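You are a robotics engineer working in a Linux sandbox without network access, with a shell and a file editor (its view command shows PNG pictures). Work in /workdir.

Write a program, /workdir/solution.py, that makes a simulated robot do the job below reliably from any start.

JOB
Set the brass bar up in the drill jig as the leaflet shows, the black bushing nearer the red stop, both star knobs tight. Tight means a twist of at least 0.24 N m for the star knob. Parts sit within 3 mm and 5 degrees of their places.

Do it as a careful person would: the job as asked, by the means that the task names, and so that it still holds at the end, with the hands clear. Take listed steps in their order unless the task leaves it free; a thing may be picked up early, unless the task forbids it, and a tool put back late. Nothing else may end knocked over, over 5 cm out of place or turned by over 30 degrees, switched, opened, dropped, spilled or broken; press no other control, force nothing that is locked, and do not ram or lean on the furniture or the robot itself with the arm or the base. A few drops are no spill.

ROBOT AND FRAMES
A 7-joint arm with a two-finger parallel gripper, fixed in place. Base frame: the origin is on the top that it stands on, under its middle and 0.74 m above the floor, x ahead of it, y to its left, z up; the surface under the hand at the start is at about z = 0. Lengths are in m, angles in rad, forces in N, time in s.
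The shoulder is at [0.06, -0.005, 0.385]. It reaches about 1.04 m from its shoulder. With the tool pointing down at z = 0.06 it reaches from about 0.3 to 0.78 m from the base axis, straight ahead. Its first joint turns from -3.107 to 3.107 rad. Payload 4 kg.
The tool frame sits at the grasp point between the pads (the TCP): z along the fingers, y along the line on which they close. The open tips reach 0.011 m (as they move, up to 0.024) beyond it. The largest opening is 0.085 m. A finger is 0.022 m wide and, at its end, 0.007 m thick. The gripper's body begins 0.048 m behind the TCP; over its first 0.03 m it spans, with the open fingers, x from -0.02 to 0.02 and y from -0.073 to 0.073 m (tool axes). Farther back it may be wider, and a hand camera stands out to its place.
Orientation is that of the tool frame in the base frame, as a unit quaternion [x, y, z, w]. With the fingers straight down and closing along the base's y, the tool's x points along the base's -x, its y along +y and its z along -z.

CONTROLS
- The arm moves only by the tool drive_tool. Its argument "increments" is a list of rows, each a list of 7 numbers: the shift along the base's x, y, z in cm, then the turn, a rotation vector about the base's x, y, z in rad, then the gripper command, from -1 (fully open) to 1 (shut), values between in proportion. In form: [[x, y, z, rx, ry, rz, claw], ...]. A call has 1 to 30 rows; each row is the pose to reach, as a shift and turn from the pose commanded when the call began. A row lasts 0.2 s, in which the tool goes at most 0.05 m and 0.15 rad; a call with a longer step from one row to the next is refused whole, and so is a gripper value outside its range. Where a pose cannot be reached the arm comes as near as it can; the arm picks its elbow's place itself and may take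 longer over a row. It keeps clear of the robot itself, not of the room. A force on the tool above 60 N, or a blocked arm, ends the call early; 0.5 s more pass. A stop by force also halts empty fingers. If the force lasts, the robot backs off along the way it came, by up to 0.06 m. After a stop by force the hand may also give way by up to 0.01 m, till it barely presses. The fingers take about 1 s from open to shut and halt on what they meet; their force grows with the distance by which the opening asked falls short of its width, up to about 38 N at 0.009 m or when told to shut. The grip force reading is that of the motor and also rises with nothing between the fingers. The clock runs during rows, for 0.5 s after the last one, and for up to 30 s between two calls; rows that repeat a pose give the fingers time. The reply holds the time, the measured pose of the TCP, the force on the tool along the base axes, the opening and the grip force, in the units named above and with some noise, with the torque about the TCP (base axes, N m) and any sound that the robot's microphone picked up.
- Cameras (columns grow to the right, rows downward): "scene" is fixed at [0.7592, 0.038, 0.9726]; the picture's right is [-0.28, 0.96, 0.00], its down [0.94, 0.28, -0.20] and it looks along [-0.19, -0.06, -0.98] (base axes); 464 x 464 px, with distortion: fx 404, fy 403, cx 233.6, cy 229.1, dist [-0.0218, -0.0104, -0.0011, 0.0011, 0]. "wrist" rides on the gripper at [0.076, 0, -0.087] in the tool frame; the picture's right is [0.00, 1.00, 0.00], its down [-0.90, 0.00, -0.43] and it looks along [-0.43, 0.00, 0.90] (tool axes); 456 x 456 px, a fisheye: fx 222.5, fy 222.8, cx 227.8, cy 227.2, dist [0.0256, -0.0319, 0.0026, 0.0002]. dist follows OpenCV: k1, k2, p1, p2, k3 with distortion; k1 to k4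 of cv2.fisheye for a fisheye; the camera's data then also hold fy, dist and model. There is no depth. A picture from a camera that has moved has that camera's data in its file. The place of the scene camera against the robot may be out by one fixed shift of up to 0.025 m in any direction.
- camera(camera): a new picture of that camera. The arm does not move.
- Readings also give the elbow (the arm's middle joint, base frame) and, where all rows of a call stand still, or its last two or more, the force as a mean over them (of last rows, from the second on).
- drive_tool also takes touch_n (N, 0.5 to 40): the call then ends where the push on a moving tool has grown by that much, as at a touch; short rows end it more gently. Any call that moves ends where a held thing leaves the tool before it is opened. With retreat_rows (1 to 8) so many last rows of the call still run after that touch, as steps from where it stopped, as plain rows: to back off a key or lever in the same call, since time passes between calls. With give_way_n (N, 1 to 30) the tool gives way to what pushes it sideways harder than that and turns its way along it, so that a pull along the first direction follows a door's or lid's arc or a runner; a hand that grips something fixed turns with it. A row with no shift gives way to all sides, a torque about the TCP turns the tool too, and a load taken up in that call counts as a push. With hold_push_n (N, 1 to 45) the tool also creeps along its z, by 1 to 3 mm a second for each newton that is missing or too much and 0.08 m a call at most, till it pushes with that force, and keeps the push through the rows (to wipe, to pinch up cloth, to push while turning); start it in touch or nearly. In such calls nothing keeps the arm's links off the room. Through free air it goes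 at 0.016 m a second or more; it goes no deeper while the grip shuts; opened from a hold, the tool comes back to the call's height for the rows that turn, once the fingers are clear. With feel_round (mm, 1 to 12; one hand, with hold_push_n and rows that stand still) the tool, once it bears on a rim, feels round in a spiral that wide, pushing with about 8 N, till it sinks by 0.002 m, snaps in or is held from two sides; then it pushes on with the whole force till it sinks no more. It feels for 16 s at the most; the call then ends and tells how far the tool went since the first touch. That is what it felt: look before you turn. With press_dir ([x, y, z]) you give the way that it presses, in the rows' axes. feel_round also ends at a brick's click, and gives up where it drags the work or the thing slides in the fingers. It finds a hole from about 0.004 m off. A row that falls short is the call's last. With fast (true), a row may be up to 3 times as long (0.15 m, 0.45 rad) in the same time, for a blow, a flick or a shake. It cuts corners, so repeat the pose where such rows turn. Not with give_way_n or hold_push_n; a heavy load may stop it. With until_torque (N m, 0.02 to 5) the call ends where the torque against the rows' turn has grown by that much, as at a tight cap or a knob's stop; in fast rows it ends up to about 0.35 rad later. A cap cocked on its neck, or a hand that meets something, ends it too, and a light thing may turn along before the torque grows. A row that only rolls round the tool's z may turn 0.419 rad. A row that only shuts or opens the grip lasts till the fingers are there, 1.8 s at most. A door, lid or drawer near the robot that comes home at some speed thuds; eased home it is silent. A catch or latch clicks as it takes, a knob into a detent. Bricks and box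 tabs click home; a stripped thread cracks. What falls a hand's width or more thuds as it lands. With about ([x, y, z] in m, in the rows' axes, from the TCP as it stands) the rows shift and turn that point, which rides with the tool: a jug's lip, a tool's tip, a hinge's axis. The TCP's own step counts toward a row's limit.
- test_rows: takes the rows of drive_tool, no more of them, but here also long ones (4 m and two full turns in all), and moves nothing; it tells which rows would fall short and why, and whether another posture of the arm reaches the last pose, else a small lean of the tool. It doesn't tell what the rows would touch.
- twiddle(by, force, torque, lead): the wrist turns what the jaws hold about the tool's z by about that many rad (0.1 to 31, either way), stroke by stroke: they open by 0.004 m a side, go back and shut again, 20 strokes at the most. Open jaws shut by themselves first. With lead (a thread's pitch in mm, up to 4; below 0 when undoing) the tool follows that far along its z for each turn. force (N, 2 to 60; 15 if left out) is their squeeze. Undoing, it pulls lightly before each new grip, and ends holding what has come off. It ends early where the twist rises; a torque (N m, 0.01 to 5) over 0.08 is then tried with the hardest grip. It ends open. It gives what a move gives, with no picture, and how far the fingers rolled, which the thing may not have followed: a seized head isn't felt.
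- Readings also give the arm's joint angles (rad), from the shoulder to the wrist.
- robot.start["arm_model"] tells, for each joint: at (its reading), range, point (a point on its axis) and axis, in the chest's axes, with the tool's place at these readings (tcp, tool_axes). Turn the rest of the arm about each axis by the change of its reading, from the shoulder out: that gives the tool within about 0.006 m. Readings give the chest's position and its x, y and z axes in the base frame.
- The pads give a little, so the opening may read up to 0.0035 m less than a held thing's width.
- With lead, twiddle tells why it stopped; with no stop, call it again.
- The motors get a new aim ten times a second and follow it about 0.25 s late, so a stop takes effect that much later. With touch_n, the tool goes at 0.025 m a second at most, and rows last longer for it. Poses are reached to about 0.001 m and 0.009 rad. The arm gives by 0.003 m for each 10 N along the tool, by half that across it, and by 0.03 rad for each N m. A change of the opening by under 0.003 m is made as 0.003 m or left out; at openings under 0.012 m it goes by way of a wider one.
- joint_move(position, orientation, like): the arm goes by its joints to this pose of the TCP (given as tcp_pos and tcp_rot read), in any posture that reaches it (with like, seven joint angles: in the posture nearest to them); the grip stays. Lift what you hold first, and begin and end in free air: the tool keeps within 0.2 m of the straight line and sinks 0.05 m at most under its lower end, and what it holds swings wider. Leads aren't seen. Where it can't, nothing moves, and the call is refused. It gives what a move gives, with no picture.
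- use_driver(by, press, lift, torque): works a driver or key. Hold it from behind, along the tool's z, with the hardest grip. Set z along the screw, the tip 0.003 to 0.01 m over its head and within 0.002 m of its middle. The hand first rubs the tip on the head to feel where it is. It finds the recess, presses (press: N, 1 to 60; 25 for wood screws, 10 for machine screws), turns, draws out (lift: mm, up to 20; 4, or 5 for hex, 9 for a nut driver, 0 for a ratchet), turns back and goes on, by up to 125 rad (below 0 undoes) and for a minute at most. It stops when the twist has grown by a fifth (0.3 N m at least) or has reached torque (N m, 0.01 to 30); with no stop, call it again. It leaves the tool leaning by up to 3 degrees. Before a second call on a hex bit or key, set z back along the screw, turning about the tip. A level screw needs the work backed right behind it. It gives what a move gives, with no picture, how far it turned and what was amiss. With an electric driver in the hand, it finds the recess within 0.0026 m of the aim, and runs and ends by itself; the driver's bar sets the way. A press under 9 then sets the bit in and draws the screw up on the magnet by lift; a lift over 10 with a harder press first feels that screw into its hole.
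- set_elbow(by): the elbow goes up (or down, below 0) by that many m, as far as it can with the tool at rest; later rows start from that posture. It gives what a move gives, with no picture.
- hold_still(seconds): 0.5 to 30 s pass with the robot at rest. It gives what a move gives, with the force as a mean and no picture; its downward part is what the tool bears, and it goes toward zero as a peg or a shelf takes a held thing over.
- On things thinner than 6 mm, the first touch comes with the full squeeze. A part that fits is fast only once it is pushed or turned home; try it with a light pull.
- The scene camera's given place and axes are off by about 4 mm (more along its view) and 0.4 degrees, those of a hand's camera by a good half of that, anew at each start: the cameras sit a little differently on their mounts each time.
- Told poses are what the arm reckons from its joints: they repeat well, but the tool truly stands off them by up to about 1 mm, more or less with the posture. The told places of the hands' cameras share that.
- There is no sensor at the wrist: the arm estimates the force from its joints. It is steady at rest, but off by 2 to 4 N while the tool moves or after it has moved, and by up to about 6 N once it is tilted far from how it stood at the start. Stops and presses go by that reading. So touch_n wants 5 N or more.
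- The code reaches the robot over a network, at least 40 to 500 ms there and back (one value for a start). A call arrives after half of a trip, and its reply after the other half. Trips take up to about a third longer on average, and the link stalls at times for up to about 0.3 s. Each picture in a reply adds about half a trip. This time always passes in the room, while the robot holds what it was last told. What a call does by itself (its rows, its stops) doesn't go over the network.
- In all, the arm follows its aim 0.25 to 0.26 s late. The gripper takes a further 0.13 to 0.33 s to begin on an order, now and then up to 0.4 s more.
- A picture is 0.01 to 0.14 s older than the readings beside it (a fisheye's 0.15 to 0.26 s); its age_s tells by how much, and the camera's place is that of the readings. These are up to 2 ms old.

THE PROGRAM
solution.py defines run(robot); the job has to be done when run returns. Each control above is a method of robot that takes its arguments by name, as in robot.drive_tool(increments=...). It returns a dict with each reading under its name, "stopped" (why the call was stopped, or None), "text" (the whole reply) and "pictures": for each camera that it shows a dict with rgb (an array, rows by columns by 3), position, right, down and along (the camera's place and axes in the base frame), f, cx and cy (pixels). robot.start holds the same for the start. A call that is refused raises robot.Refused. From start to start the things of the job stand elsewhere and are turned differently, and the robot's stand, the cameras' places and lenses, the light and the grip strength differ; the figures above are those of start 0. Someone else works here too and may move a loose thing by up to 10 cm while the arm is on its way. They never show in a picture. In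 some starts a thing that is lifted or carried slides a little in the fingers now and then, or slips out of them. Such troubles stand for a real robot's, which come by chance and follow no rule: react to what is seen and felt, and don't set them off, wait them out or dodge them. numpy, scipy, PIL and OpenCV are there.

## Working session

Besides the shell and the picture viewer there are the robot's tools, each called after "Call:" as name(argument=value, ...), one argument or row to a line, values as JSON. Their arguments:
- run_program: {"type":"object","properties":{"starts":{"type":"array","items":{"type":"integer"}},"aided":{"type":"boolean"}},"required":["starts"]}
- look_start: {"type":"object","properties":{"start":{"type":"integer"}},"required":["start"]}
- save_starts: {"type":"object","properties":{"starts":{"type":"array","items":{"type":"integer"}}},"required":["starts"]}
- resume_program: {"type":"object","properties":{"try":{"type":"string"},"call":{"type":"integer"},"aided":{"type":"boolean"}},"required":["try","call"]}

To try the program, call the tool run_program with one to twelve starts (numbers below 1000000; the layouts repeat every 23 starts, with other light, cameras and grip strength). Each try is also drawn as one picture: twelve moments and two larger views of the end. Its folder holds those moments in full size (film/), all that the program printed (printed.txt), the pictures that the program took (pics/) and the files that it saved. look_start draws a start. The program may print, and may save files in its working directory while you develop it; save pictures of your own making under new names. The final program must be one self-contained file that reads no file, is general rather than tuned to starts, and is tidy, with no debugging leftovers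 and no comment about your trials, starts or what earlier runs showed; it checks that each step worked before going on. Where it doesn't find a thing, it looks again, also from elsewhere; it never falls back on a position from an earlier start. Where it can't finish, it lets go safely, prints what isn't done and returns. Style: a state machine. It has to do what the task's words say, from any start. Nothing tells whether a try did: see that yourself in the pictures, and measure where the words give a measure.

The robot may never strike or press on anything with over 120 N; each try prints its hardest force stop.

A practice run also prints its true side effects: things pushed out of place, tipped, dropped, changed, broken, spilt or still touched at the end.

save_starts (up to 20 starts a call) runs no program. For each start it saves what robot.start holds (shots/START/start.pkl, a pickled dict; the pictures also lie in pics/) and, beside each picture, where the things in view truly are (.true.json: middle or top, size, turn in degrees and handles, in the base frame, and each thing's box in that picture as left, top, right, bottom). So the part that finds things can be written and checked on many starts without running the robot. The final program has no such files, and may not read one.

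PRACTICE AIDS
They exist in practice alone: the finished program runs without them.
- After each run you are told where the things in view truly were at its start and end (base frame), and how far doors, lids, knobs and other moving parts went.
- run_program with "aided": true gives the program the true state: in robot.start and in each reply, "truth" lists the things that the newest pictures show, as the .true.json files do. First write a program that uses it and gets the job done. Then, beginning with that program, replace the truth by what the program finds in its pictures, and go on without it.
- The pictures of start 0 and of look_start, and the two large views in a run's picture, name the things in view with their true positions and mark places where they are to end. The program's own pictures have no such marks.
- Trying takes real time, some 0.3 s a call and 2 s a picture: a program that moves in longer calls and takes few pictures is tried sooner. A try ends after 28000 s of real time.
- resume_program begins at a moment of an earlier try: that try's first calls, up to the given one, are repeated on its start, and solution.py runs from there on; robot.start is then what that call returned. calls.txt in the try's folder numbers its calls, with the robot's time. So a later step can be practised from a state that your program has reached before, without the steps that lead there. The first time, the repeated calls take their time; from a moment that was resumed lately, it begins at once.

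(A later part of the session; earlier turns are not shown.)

Call:
run_program(
  starts=[0,1,2,4,5,6],
  aided=true,
)

```text
start 0: the program ran to its end; ended at 1096 s after 535 calls; force stops 0; side effects: none; picture: runs/016_start0/film.png
truly, at the start (base frame, m): vee block middle [0.323, -0.179, 0.02], turned 122.0 degrees; vee block middle [0.296, -0.045, 0.021], turned -23.0 degrees; stop pin middle [0.661, 0.294, 0.034], turned 45.0 degrees; brass bar middle [0.402, 0.206, 0.01], turned -159.0 degrees; bushing plate middle [0.575, 0.041, 0.011], turned 61.0 degrees; black drill bushing middle [0.759, 0.028, 0.011], turned 159.0 degrees; gold drill bushing middle [0.72, 0.296, 0.011], turned -47.0 degrees; star knob middle [0.637, 0.135, 0.019], turned -94.0 degrees; star knob middle [0.609, 0.201, 0.019], turned -179.0 degrees; jig base middle [0.441, -0.044, 0.045], turned 45.0 degrees; jig kit board middle [0.502, 0.078, 0.011], turned 45.0 degrees
truly, at the end (base frame, m): vee block middle [0.408, -0.077, 0.041], turned -135.0 degrees; vee block middle [0.472, -0.013, 0.041], turned -135.0 degrees; stop pin middle [0.487, 0.003, 0.04], turned -75.0 degrees; brass bar middle [0.44, -0.045, 0.054], turned -135.0 degrees; bushing plate middle [0.439, -0.045, 0.07], turned 45.0 degrees; black drill bushing middle [0.429, -0.055, 0.076], turned 160.0 degrees; gold drill bushing middle [0.45, -0.034, 0.076], turned -32.0 degrees; star knob middle [0.467, -0.072, 0.088], turned -38.0 degrees; star knob middle [0.413, -0.018, 0.088], turned 79.0 degrees; jig base middle [0.44, -0.045, 0.045], turned 45.0 degrees; jig kit board middle [0.501, 0.078, 0.011], turned 45.0 degrees; drill jig leaflet middle [0.286, 0.293, 0.133],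 turned 45.0 degrees
truly, parts that move: mower starter handle slides from 0 (shut) to 450 (open) mm: -0 at the start, -0 to -0 on the way, -0 at the end
535|1096 finish: END [] cpu 139

start 1: the program ran to its end; ended at 1309 s after 584 calls; force stops 0; side effects: none; picture: runs/016_start1/film.png
truly, at the start (base frame, m): vee block middle [0.359, -0.229, 0.021], turned -14.0 degrees; vee block middle [0.25, -0.083, 0.021], turned 84.0 degrees; stop pin middle [0.626, 0.258, 0.034], turned 45.0 degrees; brass bar middle [0.478, 0.297, 0.01], turned -163.0 degrees; bushing plate middle [0.594, -0.115, 0.005], turned 33.0 degrees; black drill bushing middle [0.687, 0.014, 0.011], turned 82.0 degrees; gold drill bushing middle [0.659, 0.132, 0.017], turned -152.0 degrees; star knob middle [0.846, 0.127, 0.013], turned 93.0 degrees; star knob middle [0.619, 0.105, 0.019], turned 167.0 degrees; jig base middle [0.405, -0.08, 0.045], turned 45.0 degrees
truly, at the end (base frame, m): vee block middle [0.437, -0.047, 0.041], turned 45.0 degrees; vee block middle [0.373, -0.111, 0.041], turned 45.0 degrees; stop pin middle [0.452, -0.032, 0.04], turned -45.0 degrees; brass bar middle [0.405, -0.08, 0.054], turned 45.0 degrees; bushing plate middle [0.404, -0.08, 0.07], turned -135.0 degrees; black drill bushing middle [0.394, -0.091, 0.076], turned 82.0 degrees; gold drill bushing middle [0.415, -0.069, 0.076], turned -11.0 degrees; star knob middle [0.432, -0.106, 0.088], turned 83.0 degrees; star knob middle [0.378, -0.053, 0.088], turned 81.0 degrees; jig base middle [0.405, -0.08, 0.045], turned 45.0 degrees; jig kit board middle [0.467, 0.043, 0.011], turned 45.0 degrees; drill jig leaflet middle [0.289, 0.292, 0.133], turned 47.0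 degrees
lift: a move was stopped: stopped in row 5: the held thing left the tool; the commanded pose is now the measured one
584|1309 finish: END [] cpu 166

start 2: the program ran to its end; ended at 1230 s after 493 calls; force stops 0; side effects: none; picture: runs/016_start2/film.png
truly, at the start (base frame, m): vee block middle [0.303, -0.194, 0.021], turned 80.0 degrees; vee block middle [0.241, -0.11, 0.021], turned -82.0 degrees; stop pin middle [0.626, 0.258, 0.034], turned 45.0 degrees; brass bar middle [0.26, 0.004, 0.016], turned 112.0 degrees; bushing plate middle [0.554, 0.016, 0.011], turned 121.0 degrees; black drill bushing middle [0.726, 0.253, 0.011], turned -82.0 degrees; gold drill bushing middle [0.746, 0.016, 0.011], turned 36.0 degrees; star knob middle [0.839, 0.114, 0.013], turned -158.0 degrees; star knob middle [0.739, 0.11, 0.014], turned -72.0 degrees; jig kit board middle [0.467, 0.043, 0.011], turned 45.0 degrees; jig base middle [0.405, -0.08, 0.045], turned 45.0 degrees
truly, at the end (base frame, m): vee block middle [0.373, -0.112, 0.041], turned -135.0 degrees; vee block middle [0.437, -0.048, 0.041], turned 45.0 degrees; stop pin middle [0.626, 0.258, 0.034], turned 45.0 degrees; brass bar middle [0.26, 0.004, 0.016], turned 112.0 degrees; bushing plate middle [0.554, 0.016, 0.011], turned 121.0 degrees; black drill bushing middle [0.726, 0.253, 0.011], turned -82.0 degrees; gold drill bushing middle [0.746, 0.016, 0.011], turned 36.0 degrees; star knob middle [0.839, 0.114, 0.013], turned -158.0 degrees; star knob middle [0.739, 0.11, 0.014], turned -72.0 degrees
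truly, parts that move: mower starter handle slides from 0 (shut) to 450 (open) mm: -0 at the start, -0 to -0 on the way, -0 at the end
pick: the stop pin has moved
pick: the stop pin has moved
pick: the fingers did not close on the stop pin
There is no room to take the stop pin.
The stop pin is nowhere to be seen.
Not done: the stop pin is not in place.
Not done: the brass bar is not in place.
Not done: the bushing plate is not in place.
Not done: the black bushing is not in place.
Not done: the gold bushing is not in place.
Not done: the first star knob is not in place.
Not done: the second star knob is not in place.
492|1230 give_up: END ['stop pin', 'brass bar', 'bushing plate', 'black bushing', 'gold bushing', 'first star knob', 'second star knob'] cpu 439

start 4: the program ran to its end; ended at 1373 s after 718 calls; force stops 0; side effects: none; picture: runs/016_start4/film.png
truly, at the start (base frame, m): vee block middle [0.207, 0.222, 0.015], turned 6.0 degrees; vee block middle [0.135, 0.067, 0.019], turned 39.0 degrees; stop pin middle [0.647, -0.237, 0.034], turned -45.0 degrees; brass bar middle [0.413, 0.097, 0.016], turned 137.0 degrees; bushing plate middle [0.364, -0.237, 0.009], turned 162.0 degrees; black drill bushing middle [0.549, -0.355, 0.017], turned 13.0 degrees; gold drill bushing middle [0.538, -0.424, 0.011], turned -151.0 degrees; star knob middle [0.65, -0.333, 0.016], turned -137.0 degrees; star knob middle [0.532, -0.175, 0.019], turned 83.0 degrees; jig kit board middle [0.431, -0.078, 0.011], turned -45.0 degrees
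truly, at the end (base frame, m): vee block middle [0.278, 0.017, 0.041], turned -45.0 degrees; vee block middle [0.341, -0.047, 0.041], turned 135.0 degrees; stop pin middle [0.356, -0.063, 0.04], turned 45.0 degrees; brass bar middle [0.309, -0.016, 0.054], turned -45.0 degrees; bushing plate middle [0.31, -0.016, 0.07], turned -45.0 degrees; black drill bushing middle [0.3, -0.005, 0.076], turned 12.0 degrees; gold drill bushing middle [0.32, -0.027, 0.076], turned -156.0 degrees; star knob middle [0.282, -0.042, 0.088], turned -139.0 degrees; star knob middle [0.336, 0.011, 0.088], turned 111.0 degrees; jig base middle [0.309, -0.016, 0.045], turned -45.0 degrees; jig kit board middle [0.431, -0.077, 0.011], turned -45.0 degrees; drill jig leaflet middle [0.556, 0.175, 0.133], turned -43.0 degrees
truly, parts that move: mower starter handle slides from 0 (shut) to 450 (open) mm: -0 at the start, -0 to -0 on the way, -0 at the end
pick: the star knob has moved
pick: the star knob has moved
pick: the star knob has moved
718|1373 finish: END [] cpu 177

start 5: the program ran to its end; ended at 924 s after 476 calls; force stops 0; side effects: none; picture: runs/016_start5/film.png
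truly, at the start (base frame, m): vee block middle [0.229, -0.213, 0.021], turned -19.0 degrees; vee block middle [0.169, -0.172, 0.019], turned 84.0 degrees; stop pin middle [0.555, 0.258, 0.034], turned 45.0 degrees; brass bar middle [0.191, 0.055, 0.01], turned 39.0 degrees; bushing plate middle [0.454, 0.041, 0.011], turned -67.0 degrees; black drill bushing middle [0.635, 0.227, 0.017], turned -26.0 degrees; gold drill bushing middle [0.67, 0.249, 0.011], turned 90.0 degrees; star knob middle [0.64, 0.14, 0.019], turned -109.0 degrees; star knob middle [0.666, 0.031, 0.013], turned 99.0 degrees; drill jig leaflet middle [0.245, 0.298, 0.133], turned 48.0 degrees; beige work shorts middle [0.726, 0.423, 0.037], its own corners (two of the hem, then the upper outer ends) [[0.684, 0.396, 0.005], [0.771, 0.317, 0.005], [0.858, 0.383, 0.007], [0.771, 0.508, 0.007]], the middle of its top edge [0.794, 0.383, 0.005], 18% lying open; jig kit board middle [0.396, 0.043, 0.011], turned 45.0 degrees; washing tub middle [0.739, 0.414, 0.05], turned -45.0 degrees; mower starter handle middle [0.088, 0.415, 0.029], slid to -0.0 (shut 0.0, open 0.45)
truly, at the end (base frame, m): vee block middle [0.366, -0.048, 0.041], turned 45.0 degrees; vee block middle [0.303, -0.112, 0.041], turned -135.0 degrees; stop pin middle [0.382, -0.033, 0.04], turned -135.0 degrees; brass bar middle [0.335, -0.08, 0.054], turned 45.0 degrees; bushing plate middle [0.334, -0.081, 0.07], turned -135.0 degrees; black drill bushing middle [0.324, -0.091, 0.076], turned -90.0 degrees; gold drill bushing middle [0.67, 0.249, 0.011], turned 90.0 degrees; star knob middle [0.64, 0.139, 0.019], turned -109.0 degrees; star knob middle [0.666, 0.031, 0.013], turned 99.0 degrees; beige work shorts middle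 [0.726, 0.423, 0.037], its own corners (two of the hem, then the upper outer ends) [[0.684, 0.396, 0.005], [0.771, 0.317, 0.005], [0.858, 0.383, 0.007], [0.771, 0.508, 0.007]], the middle of its top edge [0.794, 0.383, 0.005], 18% lying open; washing tub middle [0.739, 0.414, 0.05], turned -45.0 degrees; jig kit board middle [0.396, 0.042, 0.011], turned 45.0 degrees; drill jig leaflet middle [0.245, 0.298, 0.133], turned 48.0 degrees
truly, parts that move: mower starter handle slides from 0 (shut) to 450 (open) mm: -0 at the start, -0 to -0 on the way, -0 at the end
insert: the vee block does not go into its seat
insert: the vee block does not go into its seat
insert: the vee block does not go into its seat
pick: the gold drill bushing has moved
pick: the gold drill bushing has moved
pick: the gold drill bushing has moved
pick: the gold drill bushing has moved
pick: the gold drill bushing has moved
pick: the gold drill bushing has moved
pick: the gold drill bushing has moved
pick: the gold drill bushing has moved
pick: the gold drill bushing has moved
pick: the gold drill bushing has moved
pick: the gold drill bushing has moved
pick: the gold drill bushing has moved
pick: the gold drill bushing has moved
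Not done: the gold bushing is not in place.
Not done: the first star knob is not in place.
Not done: the second star knob is not in place.
476|924 give_up: END ['gold bushing', 'first star knob', 'second star knob'] cpu 178

start 6: the program ran to its end; ended at 1258 s after 565 calls; force stops 0; side effects: none; picture: runs/016_start6/film.png
truly, at the start (base frame, m): vee block middle [0.14, -0.313, 0.021], turned -48.0 degrees; vee block middle [0.045, -0.28, 0.015], turned 27.0 degrees; stop pin middle [0.675, -0.26, 0.034], turned 0.0 degrees; brass bar middle [0.509, -0.177, 0.016], turned -122.0 degrees; bushing plate middle [0.446, -0.437, 0.01], turned -132.0 degrees; black drill bushing middle [0.591, -0.363, 0.017], turned -77.0 degrees; gold drill bushing middle [0.53, -0.297, 0.017], turned 56.0 degrees; star knob middle [0.587, -0.449, 0.014], turned 25.0 degrees; star knob middle [0.742, -0.326, 0.013], turned 2.0 degrees; drill jig leaflet middle [0.383, 0.004, 0.133], turned 3.0 degrees; mower starter handle middle [0.456, 0.181, 0.029], slid to -0.0 (shut 0.0, open 0.45); mower bail middle [0.31, 0.327, 0.245], turned to -0.0 degrees (shut 0.0, open 36.0); jig kit board middle [0.41, -0.3, 0.011], turned 0.0 degrees
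truly, at the end (base frame, m): vee block middle [0.325, -0.343, 0.041], turned 0.0 degrees; vee block middle [0.235, -0.342, 0.041], turned 180.0 degrees; stop pin middle [0.346, -0.343, 0.04], turned -105.0 degrees; brass bar middle [0.279, -0.343, 0.054], turned 0.0 degrees; bushing plate middle [0.28, -0.343, 0.07], turned 180.0 degrees; black drill bushing middle [0.264, -0.343, 0.076], turned -93.0 degrees; gold drill bushing middle [0.295, -0.344, 0.076], turned 116.0 degrees; star knob middle [0.279, -0.381, 0.088], turned 34.0 degrees; star knob middle [0.28, -0.305, 0.088], turned -85.0 degrees; jig base middle [0.28, -0.343, 0.045], turned 0.0 degrees; jig kit board middle [0.41, -0.3, 0.011], turned 0.0 degrees; drill jig leaflet middle [0.383, 0.004, 0.133], turned 3.0 degrees
truly, parts that move: mower starter handle slides from 0 (shut) to 450 (open) mm: -0 at the start, -0 to -0 on the way, -0 at the end; mower bail turns from 0 (shut) to 36 (open) degrees: -0 at the start, -0 to -0 on the way, -0 at the end
565|1258 finish: END [] cpu 144
```

```bash
cd /workdir; ls; ls runs | tail -20; wc -l src/*.py; cat mk.sh dev_run.py
```

```text
cal10.npy
core0.py
crop.py
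dev_aided.py
dev_collect.py
dev_run.py
dv.py
kin0.py
lib0.py
m1.py
m2.py
m3.py
m4.py
meas.py
mk.sh
mont.py
o.png
pics
rect.py
runs
shots
slides.py
solution.py
src
start0
t1.py
t2.py
t3.py
t4.py
t5.py
t6.py
t7.py
t8.py
tr.py
tw.py
u1.py
u10.py
u2.py
u3.py
u4.py
u5.py
u6.py
u7.py
u8.py
u9.py
v
v1.py
v2.py
v3.py
v4.py
v5.py
013_start113
013_start114
013_start93
013_start94
013_start96
013_start97
013_start98
014_start0
014_start3
014_start7
015_start0
015_start10
015_start3
015_start6
016_start0
016_start1
016_start2
016_start4
016_start5
016_start6
    6 src/00_head.py
  210 src/10_geometry.py
   82 src/20_things.py
  150 src/25_kinds.py
  198 src/30_vision.py
  161 src/35_finding.py
  269 src/40_arm.py
  188 src/50_plan.py
  128 src/55_site.py
  568 src/60_job.py
 1960 total
cd /workdir && cat src/[0-9]*.py ${1:-dev_run.py} > solution.py && python -c "import solution" && wc -l solution.py


import pickle, time, traceback
np.set_printoptions(precision=1, suppress=True, linewidth=200, legacy='1.25')
def fmt(p): return '%s %s'%(np.round(p[:3,3]*1000,1),np.round(np.degrees(turn_vector(p[:3,:3])),1))
REC=dict(views=[],calls=[],lines=[]); CLOCK=[0]; TRUTH=[[]]; STATE=['']
def log(*a):
    if a[0]=='--': STATE[0]=a[1]; return
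    REC['lines'].append('%d|%.0f %s: '%(len(REC['calls']),CLOCK[0],STATE[0])+' '.join(str(x) for x in a))
def off(p):
    T=[t for t in TRUTH[0] if t['name']==p.kind.name and 'centre' in t]
    if not T: return '?'
    t=min(T,key=lambda t:np.linalg.norm(t['centre']-p.middle)); return 'T%s/%s'%(np.round((p.middle-t['centre'])*1000,1),t['tilt'])
class Proxy:
    def __init__(s,r): s.r=r; s.start=r.start; s.Refused=r.Refused; s.all={}; s.note(r.start)
    def note(s,r):
        CLOCK[0]=r.get('time',CLOCK[0])
        if r.get('truth'):
            s.last=r['truth']; names={t['name'] for t in r['truth']}
            keep=[t for t in TRUTH[0] if 'centre' in t and (t['name'] not in names or (t['name'] in('vee block','star knob') and sum(u['name']==t['name'] for u in r['truth'])<2 and all(np.linalg.norm(np.subtract(u['centre'],t['centre']))>0.02 for u in r['truth'] if u['name']==t['name'])))]
            TRUTH[0]=r['truth']+keep
    def __getattr__(s,n):
        def f(**k):
            r=getattr(s.r,n)(**k); s.note(r); REC['calls'].append((n,k,{a:b for a,b in r.items() if a not in('pictures','truth')})); return r
        return f
_look=Site.look
def look(self):
    v=_look(self); v.state=STATE[0]; v.call=len(REC['calls']); v.tool=self.arm.pose; v.opening=self.arm.opening; v.truth=getattr(self.robot,'last',None)
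    v.jig=self.jig; v.board=self.board; v.held=self.held if self.load else None; v.load=self.load and self.load.kind.name; v.mat=self.mat; v.furniture=self.furniture.solids
    v.parts=[(p.kind.name,p.place,p.seat and SEATS.index(p.seat)) if p.seat else (p.kind.name,p.place,None) for p in self.parts]
    REC['views'].append(v); return v
Site.look=look
def run(robot):
    t=time.process_time()
    try: job=Job(Proxy(robot)); job.run(); log('END', [s.name for s in job.empty_seats()], 'cpu', round(time.process_time()-t))
    except Exception: log(traceback.format_exc())
    for v in REC['views']:
        v.__dict__.pop('edge_maps',None); v.__dict__.pop('hues',None); v.image=np.clip(v.image+0.5,0,255).astype(np.uint8); v.hand=v.hand.solids
    REC['views']=[v.__dict__ for v in REC['views']]; REC['start']={k:v for k,v in robot.start.items() if k!='pictures'}
    pickle.dump(REC,open('data.pkl','wb')); open('log.txt','w').write('\n'.join(REC['lines'])+'\n'); print(REC['lines'][-1][-300:])
```

```bash
cd /workdir; cat src/60_job.py
```

```text
# ---------------------------------------------------------------- the job

HOVER_GAP = 0.008       # between a held part and what it is to go onto, for the last look
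TOUCH = 8.0             # N
TIGHT = 0.45            # N m; the reading is rough, so this is well over what the job asks
THREAD_PITCH = 1.25 * MM
THREAD_LENGTH = 6.5 * MM
MOST_TURN = 60          # rad, well over what the thread takes
SIXTH = np.pi / 3
STROKES = SIXTH * np.array([0.5, 1.5, 2.5])     # a knob that follows these looks different after
KNOB_CLEARANCE = 0.013  # by which the fingers open to go back round a knob
LEAST_SHARE = 0.16      # of a part's edges, to confirm that it is where it is expected
MOST_SETBACKS = 12      # for one seat
LEAFLET_ZONE, TUB_ZONE = (-0.05, 0.35, 0.27, 0.39), (0.58, 0.70, -0.02, 0.14)
PARTS_ZONE = (-0.35, 0.55, -0.3, 0.3)


class Thread:
    """The hand's way round a stud. Angles count clockwise from where the knob was set on."""

    def __init__(self, knob, tool, drop):
        self.stud, self.drop = pose(knob[:3, 3]), max(0, drop)
        self.grasp = inverse(self.stud) @ tool
        self.angle = 0.0                # of the hand
        self.turned = 0.0               # in all strokes
        self.end = self.stroke = 0.0    # the hand's last angle, and the longest stroke up to it

    def tool(self, by, advance):
        """The tool's pose that much further round, with the knob turned on by the advance."""
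        sunk = min(self.drop, (self.turned + advance) * THREAD_PITCH / (2 * np.pi))
        return self.stud @ flat_pose(0, 0, -sunk, -self.angle - by) @ self.grasp


class Job:
    """The state machine. Each state is a method that returns the next state, or None at the end."""

    def __init__(self, robot):
        self.robot, self.site = robot, Site(robot)
        self.arm = self.site.arm
        self.wide_views = []
        self.seat = self.part = self.plan = self.thread = None
        self.seated_tool = None     # the tool's pose when the held part is home
        self.searches = {}          # for each kind of part, the places left to look for one
        self.setbacks = self.misses = 0

    def run(self):
        state = self.find_jig
        while state:
            log("--", state.__name__)
            try:
                state = state()
            except (Trouble, self.robot.Refused) as trouble:
                print(f"{state.__name__}: {trouble}")
                log("TROUBLE", trouble)
                self.setbacks += 1
                if state == self.give_up:
                    break
                state = self.recover if self.setbacks <= MOST_SETBACKS else self.give_up
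        for seat in self.empty_seats():
            print(f"Not done: the {seat.name} is not in place.")

    def empty_seats(self):
        return [seat for seat in SEATS if all(part.seat is not seat for part in self.site.parts)]

    # ------------------------------------------------------------ getting to know the bench

    def find_jig(self):
        """Looks from where the hand is, then higher up with the wrist rolled, then from elsewhere."""
        arm, site = self.arm, self.site
        here, view = np.array((*arm.pose[:2, 3], 0.36)), site.look()
        tools = [hand_pose(place, -EZ, turn(roll * EZ) @ place)
                 for place in (here, (0.5, 0, 0.36), (0.35, -0.3, 0.36), (0.4, 0.25, 0.36))
                 for roll in (0, 2, -2)]
        while True:
            jig, share = find_jig(view)
            log("jig found", round(share, 2))
            if share > 0.3:
                site.board, site.jig, self.wide_views = jig, jig, [view]
                return self.find_furniture
            self.rise_to(0.36)
            while tools and not site.travel(tools[0], site.room(), 0.02):
                tools.pop(0)
            if not tools:
                print("The jig is nowhere to be seen.")
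                return None
            view = site.look()
            tools.pop(0)

    def rise_to(self, height):
        if self.arm.pose[2, 3] < height - 0.005:
            self.arm.move(shifted(self.arm.aim, (height - self.arm.pose[2, 3]) * EZ))

    def find_furniture(self):
        site = self.site
        self.rise_to(0.33)
        for target in ((0.47, 0.05, 0.01), (0.3, 0.1, 0.01), (0.08, 0.12, 0.01)):
            self.wide_views += site.look_at(apply(site.board, target), 0.42)
        self.place_furniture()
        site.unknown = 0.045
        site.parts = [Part(PIN, site.board @ pose(np.array((*PIN_SOCKET, BOARD_TOP)) * MM))]
        return self.calibrate_camera

    def place_furniture(self):
        """Fits the leaflet and the tub. Where one is not made out, its whole zone is kept clear of."""
        site = self.site
        site.furniture = NO_SOLIDS
        for shape, zone in ((LEAFLET, LEAFLET_ZONE), (TUB, TUB_ZONE)):
            others = JIG.body.at(site.jig) + STAND + site.furniture
            place, share = find_standing(shape, site.board, zone, self.wide_views, others)
            log("furniture", fmt(inverse(site.board) @ place), round(share, 2))
            corners = [site.board @ pose((x, y, 0)) for x in zone[:2] for y in zone[2:]]
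            for place in [place] if share > LEAST_SHARE else corners:
                site.furniture += shape.body.at(place)
        site.mat = mat_hue(site.board, self.wide_views, JIG.body.at(site.jig) + STAND)

    def calibrate_camera(self):
        site, views = self.site, []
        middle = apply(site.jig, (0, 0, 0.046))
        side = -1 if wrist_roll(self.arm.pose) < 0 else 1
        for distance, roll in ((0.24, 0.7), (0.18, 2.3), (0.15, 1.3), (0.15, -0.7), (0.18, -2.3)):
            views += site.look_at(middle, distance, views[-2:], roll=side * roll)
        correction, jig = calibrate(JIG, site.jig, views)
        log("calibration", fmt(correction), fmt(jig), round(fit(JIG, jig, views)[1], 2))
        if len(views) < 3 or fit(JIG, jig, views)[1] < 0.28:
            raise Trouble("the jig does not look as expected from close by")
        site.parts[0].place = jig @ inverse(site.board) @ site.parts[0].place
        site.correction, site.board, site.jig = correction, jig, jig
        for view in self.wide_views:
            view.pose = view.told @ correction
        self.place_furniture()
        return self.survey

    def survey(self):
        site, views = self.site, []
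        for x, y in ((-0.17, 0.09), (-0.17, -0.07), (0.14, -0.12), (0.38, -0.12), (0.4, 0.06), (0.14, 0.15)):
            views += site.look_at(apply(site.board, (x, y, 0.01)), 0.27)
        site.parts = site.seated() + site.loose(PIN)
        site.add_parts(views, site.board, PARTS_ZONE)
        site.unknown = 0
        return self.choose

    # ------------------------------------------------------------ finding the next part

    def choose(self):
        empty = self.empty_seats()
        if not empty:
            return self.finish
        if empty[0] is not self.seat:
            self.seat, self.setbacks = empty[0], 0
            log("==", self.seat.name)
        home = apply(self.site.jig @ self.seat.place, self.seat.kind.middle)
        self.part = max(self.site.loose(self.seat.kind), default=None,
                        key=lambda part: part.merit + (np.linalg.norm(part.middle - home) < 0.03))
        return self.inspect if self.part else self.search

    def plan_search(self, kind, origin):
        """Lists the places to look for a missing part, from where it was last outward."""
        site = self.site
        places = apply(site.board, lattice(-0.4, 0.56, -0.32, 0.32, 0.16).reshape(-1, 3))
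        places = places[(site.furniture + STAND).distance(places + 0.01 * EZ) > 0]
        places = np.vstack([origin * (1, 1, 0), places])
        self.searches[kind] = sorted(places, key=lambda place: np.linalg.norm(place - origin))

    def search(self):
        site, kind = self.site, self.seat.kind
        if kind not in self.searches:
            self.plan_search(kind, apply(site.board, (0.15, 0, 0)))
        if not self.searches[kind]:
            print(f"The {kind.name} is nowhere to be seen.")
            return self.give_up
        self.arm.set_opening(FULL_OPENING)
        spot = self.searches[kind].pop(0)
        views = site.look_round(spot + (site.floor().tops(spot[None])[0] + 0.01) * EZ, 0.21)
        if views:
            site.add_parts_near(views, spot, 0.13)
        if not site.loose(kind) and np.linalg.norm(spot - site.jig[:3, 3]) < 0.14:
            return self.search_jig
        return self.choose

    def search_jig(self):
        """Looks for the missing part on the jig, where its colour does not stand out."""
        site, kind = self.site, self.seat.kind
        views = self.watch_jig()
        spots = apply(site.jig, lattice(-0.1, 0.1, -0.06, 0.06, 0.02).reshape(-1, 3))
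        part = site.finder(views).best_of(kind, spots, grid(0.014, 0.002), views)
        log("on jig", round(part.share, 2), round(part.merit, 2), fmt(inverse(site.jig) @ part.place), off(part))
        if part.merit > Finder.LEAST_MERIT:
            site.parts.append(part)
        return self.choose

    def watch_jig(self):
        """Views of the jig from two sides, by which its place is brought up to date."""
        site = self.site
        for distance in (0.15, 0.26):
            views = site.look_round(apply(site.jig, (0, 0, 0.105)), distance)
            if views and site.refit_jig(views):
                return views
        jig, share = max((find_jig(view, on_board=False) for view in views),
                         key=lambda result: result[1], default=(None, 0))
        if share < 0.28:
            raise Trouble("the jig is not to be seen")
        site.move_jig(jig)
        return views

    def inspect(self):
        site, part = self.site, self.part
        self.arm.set_opening(FULL_OPENING)
        views = site.look_round(part.middle, 0.15 + part.kind.radius / 2, part)
        if not views:
            raise Trouble(f"found no place from which to see the {part.kind.name}")
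        found = self.recognise(part, views)
        site.parts.remove(part)
        if not found:
            log("gone")
            if part.merit > 0.3:
                self.plan_search(part.kind, part.middle)
            site.add_parts_near(views, part.middle, 0.13)
            return self.choose
        site.parts.append(found)
        self.part, found.place = found, found.kind.squared_up(found.place)
        self.update_neighbours(views)
        if found.kind is not part.kind or np.linalg.norm(found.middle - part.middle) > 0.015:
            raise Trouble(f"the {part.kind.name} is not as it seemed")
        if found.kind is not KNOB and self.is_home(found.place):
            found.seat = self.seat
            return self.choose
        return self.plan_grasp

    def recognise(self, part, views):
        """What close views show where the part was last seen, or None."""
        finder = self.site.finder(views, part)
        if part.kind is PIN and abs(part.place[2, 2]) > 0.99:
            standing = finder.refine(PIN, part.place, views, FLAT)
            log("standing pin", round(standing.share, 2), round(standing.merit, 2), off(standing))
            if standing.share > 0.22:       # it mirrors the bench, so its colour tells nothing
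                return standing
        group = next(group for group in LOOKALIKES if part.kind in group)
        found = finder.identify([kind for kind in group if kind is not PIN or part.kind is PIN], part.middle, part)
        log("inspect", found.kind.name, fmt(inverse(self.site.board) @ found.place), round(found.share, 2), round(found.merit, 2), off(found))
        return found if found.merit > Finder.LEAST_MERIT else None

    def update_neighbours(self, views):
        site = self.site
        for other in site.loose():
            if other is not self.part and np.linalg.norm(other.middle - self.part.middle) < 0.13:
                finder = site.finder(views, other)
                found = finder.settle(finder.refine(other.kind, other.place, views), views)
                if found.merit > max(Finder.LEAST_MERIT, 0.7 * other.merit) and other.kind is not PIN:
                    other.place = found.place
        site.add_parts_near(views, self.part.middle, 0.09)

    def is_home(self, place, raised=0.0):
        """Whether a part with this place sits in the present seat, or at most so much above."""
        kind, home = self.seat.kind, self.site.jig @ self.seat.place
        height = np.clip(place[2, 3] - home[2, 3], 0, raised)
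        distance, angle = kind.offset(place, shifted(home, height * EZ))
        if kind is KNOB:
            angle = angle_between(place[:3, 2], EZ)
        log("home?", round(distance * 1000, 1), round(np.degrees(angle), 1), round(height * 1000, 1))
        return distance < 0.0025 and angle < 0.075

    # ------------------------------------------------------------ planning

    def seat_goal(self):
        seat = self.seat
        return Goal(self.site.jig @ seat.place, seat.depth + HOVER_GAP,
                    0.2 if seat.kind is KNOB else 0.65, seat)

    def staging_goals(self):
        """Lists of places to set the part down for a new grip: upright first, then other ways."""
        kind = self.part.kind
        spots = list(self.site.free_spots(self.part))
        spots = (spots[self.setbacks % 3:] or spots)[:2]
        for rest in kind.rests:
            headings = spins(1 if kind.is_round and abs(rest[2, 2]) > 0.99 else 8)
            places = [pose(spot) @ heading @ rest for spot in spots for heading in headings]
            yield [Goal(place) for place in places
                   if kind is BAR or place[:3, 2] @ unit(place[:3, 3] * (1, 1, 0)) < 0.2]

    def plan_grasp(self):
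        part = self.part
        planner = GraspPlanner(self.arm.kinematics, self.site.obstacles(part))
        roll, grips = wrist_roll(self.arm.pose), GRIPS[part.kind]
        self.plan = planner.plan(part, [self.seat_goal()], [g for g in grips if g.is_firm], roll, 4)
        for goals in self.staging_goals():
            self.plan = self.plan or planner.plan(part, goals, grips, roll, 8)
        if not self.plan:
            print(f"There is no room to take the {part.kind.name}.")
            self.setbacks += 3
            return self.survey if self.setbacks <= MOST_SETBACKS else self.give_up
        self.misses = 0
        log("plan", round(self.plan.cost, 2), "direct" if self.plan.goal.seat else fmt(inverse(self.site.board) @ self.plan.goal.place), "open", round(self.plan.taking.opening, 3), "tilts", np.degrees([tool_tilt(self.plan.taking.tool), tool_tilt(self.plan.leaving.tool)]), "grip", fmt(inverse(self.plan.grip.tool)))
        return self.pick

    def plan_leaving(self):
        """Finds a new way to leave the part, as it now sits in the hand."""
        site, plan = self.site, self.plan
        planner = GraspPlanner(self.arm.kinematics, site.obstacles())
        plan.grip = Grip(inverse(site.held), plan.grip.width, is_firm=plan.grip.is_firm)
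        direct = [self.seat_goal()] if plan.goal.seat and self.misses < 3 else []
        for goals in (direct, *self.staging_goals()):
            found = [(planner.leaving(self.part.kind, plan.grip, goal, wrist_roll(self.arm.pose)), goal)
                     for goal in goals]
            found = [(leaving, goal) for leaving, goal in found if leaving]
            if found:
                plan.leaving, plan.goal = min(found, key=lambda entry: entry[0].cost)
                return self.carry
        raise Trouble(f"found no way to put the {self.part.kind.name} down")

    # ------------------------------------------------------------ taking and carrying

    def pick(self):
        arm, site, part, taking = self.arm, self.site, self.part, self.plan.taking
        arm.set_opening(taking.opening)
        if not site.travel(taking.hover, site.room(), 0, taking.joints):
            raise Trouble(f"found no way to the {part.kind.name}")
        place, share = fit(part.kind.shape, part.place, [site.look()], site.screens(part),
                           firmness([0.003, 0.003, 0.0001, 0.001, 0.001, 0.02]))
        log("hover", difference(place, part.place) * 1000, round(share, 2))
        if share < LEAST_SHARE or part.kind.offset(place, part.place)[0] > 0.004:
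            raise Trouble(f"the {part.kind.name} has moved")
        grasp = inverse(part.place) @ taking.tool
        part.place = part.kind.nearest_twin(place, part.place)
        arm.move(part.place @ grasp, touch_n=TOUCH)
        log("at grasp", difference(arm.pose, part.place @ grasp) * 1000, str(arm.stopped)[:30], arm.force)
        if np.linalg.norm((arm.pose - part.place @ grasp)[:3, 3]) > 0.003:
            arm.move(taking.hover)
            raise Trouble(f"the fingers met something on the way to the {part.kind.name}")
        held = inverse(arm.pose) @ part.place
        arm.set_opening(0)
        log("closed", arm.opening, arm.reply["grip_force"], arm.force)
        if abs(arm.opening - self.plan.grip.width) > 0.0035:
            arm.set_opening(taking.opening)
            arm.move(taking.hover)
            raise Trouble(f"the fingers did not close on the {part.kind.name}")
        site.load, site.held = part, held
        if part.kind is KNOB and self.is_home(part.place, THREAD_LENGTH):
            self.seated_tool = shifted(arm.aim, (self.plan.goal.place - part.place)[2, 3] * EZ)
            return self.start_thread
        return self.lift

    def lift(self):
        arm, taking = self.arm, self.plan.taking
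        arm.move(shifted(arm.aim, 0.02 * EZ), stride=0.005, touch_n=25)
        log("lift", arm.opening, arm.force, arm.stopped)
        self.site.check_move()
        arm.move(shifted(arm.aim, 0.6 * (taking.hover - taking.tool)[:3, 3]))
        self.site.check_move()
        return self.plan_leaving if self.has_slid(self.site.look()) else self.carry

    def is_holding(self):
        return self.arm.claw > 0.9 and self.arm.opening > self.plan.grip.width - 0.005

    def has_slid(self, view):
        """Brings the held part's pose up to date, and tells whether it has slid in the fingers."""
        site, kind, tool = self.site, self.part.kind, self.arm.pose
        if not self.is_holding():
            raise Trouble(f"the {kind.name} has slipped out")
        axes, expected = tool[:3, :3], tool @ site.held
        steady = firmness([0.0003, 0.001, 0.0002, 0.004, 0.003, 0.004], axes)
        sliding = firmness([0.003, 0.001, 0.003, 0.01, 0.1, 0.01], axes)
        place, _ = fit(kind.shape, expected, [view], prior=steady)
        _, share = fit(kind.shape, place, [view], prior=sliding)
        pads = tool @ pose((0, 0, fingertip(self.arm.opening) - 0.006))
        starts = [pads @ pose(rotation=turn(pitch * EY)) @ inverse(pads) @ place
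                  for pitch in np.linspace(-0.6, 0.6, 17)]
        starts = search(kind.shape, starts, grid(0.014, 0.001)[:, (0, 2, 1)] @ axes.T, [view])[:4]
        slid, slid_share = max((fit(kind.shape, start, [view], prior=sliding) for start, _ in starts),
                               key=lambda result: result[1])
        distance, angle = kind.offset(slid, expected)
        has_slid = (distance > 0.0025 or angle > 0.07) and slid_share > 0.97 * share
        log("held", (difference(inverse(tool) @ place, site.held) * 1000), round(share, 2), "free", difference(inverse(tool) @ slid, site.held) * 1000, round(slid_share, 2), self.arm.opening, off(Part(kind, place)), "SLID" if has_slid else "")
        has_slid = False
        site.held = inverse(tool) @ kind.nearest_twin(slid if has_slid else place, expected)
        return has_slid

    def carry(self):
        site, leaving = self.site, self.plan.leaving
        room = site.room()
        if not any(site.travel(shifted(leaving.hover, rise * EZ), room, 0, leaving.joints)
                   for rise in (0.022, 0.01, 0)):
            self.misses += 1
            raise Trouble(f"found no way to carry the {self.part.kind.name}")
        return self.align if self.plan.goal.seat else self.set_down

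    def set_down(self):
        arm, site, plan = self.arm, self.site, self.plan
        if self.has_slid(site.look()):
            return self.plan_leaving
        tool = self.part.kind.nearest_twin(plan.goal.place, arm.pose @ site.held) @ inverse(site.held)
        arm.move(shifted(tool, 0.008 * EZ), touch_n=TOUCH)
        arm.move(shifted(tool, -0.003 * EZ), stride=0.0015, touch_n=TOUCH)
        log("set down", difference(arm.pose, tool) * 1000, arm.force, str(arm.stopped)[:30])
        if not self.is_holding() or arm.pose[2, 3] - tool[2, 3] > 0.006:
            raise Trouble(f"the {self.part.kind.name} did not get down to the bench")
        self.let_go()
        self.setbacks += 1
        return self.inspect if self.setbacks <= MOST_SETBACKS else self.give_up

    def let_go(self):
        arm, site = self.arm, self.site
        if site.load:
            site.load.place = arm.pose @ site.held
            arm.set_opening(self.plan.leaving.opening)
        site.load = None
        arm.move(shifted(arm.aim, 0.045 * EZ), stride=0.008)

    # ------------------------------------------------------------ putting in

    def align(self):
        """Brings the part over its seat, with both in the same picture."""
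        arm, site, seat = self.arm, self.site, self.seat
        for _ in range(5):
            view = site.look()
            if self.has_slid(view):
                self.setbacks += 1
                return self.plan_leaving
            if not site.refit_jig([view]):
                self.watch_jig()
                self.setbacks += 1
                return self.plan_leaving
            home = seat.kind.nearest_twin(site.jig @ seat.place, arm.pose @ site.held)
            self.seated_tool = home @ inverse(site.held)
            hover = shifted(self.seated_tool, (seat.depth + HOVER_GAP) * EZ)
            step = difference(hover, arm.pose)
            log("step", step * 1000)
            if np.linalg.norm(step[:3]) < 2 * MM and np.linalg.norm(step[3:]) < 0.02:
                return self.insert
            arm.move(hover, touch_n=TOUCH)
        raise Trouble(f"the {seat.kind.name} does not come to rest over its seat")

    def insert(self):
        arm, seat = self.arm, self.seat
        left = THREAD_LENGTH if seat.kind is KNOB else 0.5 * MM
        arm.move(shifted(self.seated_tool, (seat.depth + 0.004) * EZ), touch_n=TOUCH)
        for spiral in (0, 3, 5):
            if spiral:
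                arm.drive(np.zeros((3, 6)), hold_push_n=15, feel_round=spiral, press_dir=[0, 0, -1])
                log("feel", difference(arm.pose, self.seated_tool) * 1000, arm.force, str(arm.stopped)[:70])
                self.seated_tool = pose((*arm.pose[:2, 3], self.seated_tool[2, 3]), arm.pose[:3, :3])
                arm.move(shifted(arm.pose, 0.002 * EZ))
            arm.move(shifted(self.seated_tool, -0.003 * EZ), stride=0.0015, touch_n=TOUCH)
            log("down", difference(arm.pose, self.seated_tool) * 1000, arm.force, str(arm.stopped)[:20], arm.opening)
            if not self.is_holding():
                break
            if arm.pose[2, 3] - self.seated_tool[2, 3] < left + 1.3 * MM:
                return self.start_thread if seat.kind is KNOB else self.release
        self.misses += 1
        raise Trouble(f"the {seat.kind.name} does not go into its seat")

    def release(self):
        site, part = self.site, self.part
        self.let_go()
        view = site.look()
        site.refit_jig([view])
        part.place, share = fit(part.kind.shape, part.place, [view], site.screens(part),
                                firmness([0.002, 0.002, 0.0005, 0.02, 0.02, 0.1]), WIDE_FIT)
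        log("seated", round(share, 2), off(part))
        if share < LEAST_SHARE or not self.is_home(part.place):
            raise Trouble(f"the {part.kind.name} is not seen in its seat")
        if part.kind is not KNOB:
            part.place = site.jig @ self.seat.place
        part.seat = self.seat
        return self.choose

    # ------------------------------------------------------------ screwing a knob down

    def start_thread(self):
        """Finds how far the hand can go round the stud, and makes a first stroke without letting go."""
        arm, site = self.arm, self.site
        self.part.place, site.load = arm.aim @ site.held, None
        self.thread = thread = Thread(self.part.place, arm.aim, arm.pose[2, 3] - self.seated_tool[2, 3])
        room = Room(arm.kinematics, site.obstacles(self.part), self.plan.grip.width + KNOB_CLEARANCE)
        behind, thread.end = (room.free_turn(lambda angle: thread.tool(sense * angle, np.inf), arm.joints)
                              for sense in (-1, 1))
        thread.stroke = max((angle for angle in STROKES if angle <= behind + thread.end), default=0)
        log("window", round(behind, 1), round(thread.end, 1), round(thread.drop * 1000, 1))
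        if not thread.stroke:
            raise Trouble("there is no room to turn the star knob")
        self.turn_knob(thread.end, 0.14)
        return self.run_down

    def run_down(self):
        if self.thread.turned > MOST_TURN:
            self.let_go()
            raise Trouble("the star knob does not come tight")
        held_back = self.stroke(self.thread.stroke, self.plan.grip.width - 0.004, 0.14)
        return self.draw_tight if held_back else self.run_down

    def draw_tight(self):
        """It is tight when, twice running, it withstands the full grip or the set twist."""
        tight = all(self.stroke(STROKES[0], 0, 0.03) for _ in range(2))
        return self.release if tight else self.run_down

    def stroke(self, angle, opening, stride):
        """Takes a new grip and turns; True if the knob held back."""
        arm, thread = self.arm, self.thread
        back = thread.angle + angle - thread.end
        if back > 0:
            thread.angle -= arm.sweep(lambda by: thread.tool(-by, 0), back, 0.14)
            self.site.check_move()
        arm.set_opening(opening)
        if abs(arm.opening - self.plan.grip.width) > 0.0035:
            self.let_go()
            raise Trouble("the star knob is not between the fingers")
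        return self.turn_knob(angle, stride)

    def turn_knob(self, angle, stride):
        """Turns, lets go and looks; True if the twist rose or the knob stayed behind the fingers."""
        arm, site, thread, knob = self.arm, self.site, self.thread, self.part
        before = thread.tool(0, 0)
        done = arm.sweep(lambda by: thread.tool(by, by), angle, stride, until_torque=TIGHT)
        twist_rose = arm.stopped is not None
        torque = arm.reply["ft_torque"][2]
        thread.angle, thread.turned = thread.angle + done, thread.turned + done
        arm.set_opening(self.plan.grip.width + KNOB_CLEARANCE)
        followed = thread.tool(0, 0) @ inverse(before) @ knob.place
        view, screens = site.look(), site.screens(knob)
        prior = firmness([0.001, 0.001, 0.0001, 0.002, 0.002, 0.2])
        starts = search(KNOB.shape, followed @ spins(72)[:12], grid(0.002, 0.001), [view], screens)
        knob.place, share = max((fit(KNOB.shape, start, [view], screens, prior) for start, _ in starts[:4]),
                                key=lambda result: result[1])
        lag = KNOB.offset(knob.place, followed)[1]
        log("stroke", round(done, 2), round(thread.turned, 1), "lag", round(np.degrees(lag)), round(share, 2), "tz", torque, twist_rose, "yaw", round(np.degrees(np.arctan2(knob.place[1, 0], knob.place[0, 0])) % 60), [t["yaw"] % 60 for t in TRUTH[0] if t["name"] == "star knob" and np.linalg.norm(t["centre"] - knob.middle) < 0.01], off(knob))
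        return twist_rose or lag > SIXTH / 4

    # ------------------------------------------------------------ setbacks and endings

    def recover(self):
        arm, site = self.arm, self.site
        if site.mat is None or site.unknown:
            site.jig, site.furniture, site.unknown = None, NO_SOLIDS, 0.28
            return self.find_jig
        if site.load and not self.is_holding():
            site.parts.remove(site.load)
            self.plan_search(site.load.kind, apply(arm.pose @ site.held, site.load.kind.middle))
            site.load = None
        if site.room().gap(arm.pose) < 0.02 or arm.stopped:
            arm.move(shifted(arm.aim, 0.03 * EZ), stride=0.008, touch_n=25)
        return self.plan_leaving if site.load else self.choose

    def give_up(self):
        """Lowers what is in the hand till it bears, lets go, and draws the hand away."""
        arm, site = self.arm, self.site
        if site.load:
            arm.move(shifted(arm.aim, -(arm.pose @ site.held)[2, 3] * EZ - 0.02 * EZ), touch_n=TOUCH)
            self.let_go()
        arm.move(shifted(arm.aim, 0.06 * EZ), touch_n=25)

    def finish(self):
        """Draws the hand away and takes a last look at every part."""
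        site = self.site
        self.arm.set_opening(FULL_OPENING)
        views = self.watch_jig()
        for part in site.seated():
            self.seat = part.seat
            place, share = fit(part.kind.shape, part.place, views, site.screens(part),
                               firmness([0.002, 0.002, 0.001, 0.02, 0.02, 0.05]))
            log("final", part.seat.name, round(share, 2))
            if not self.is_home(place):
                print(f"The {part.seat.name} seems to have shifted.")
        self.arm.move(shifted(self.arm.aim, 0.05 * EZ))


def run(robot):
    Job(robot).run()
```

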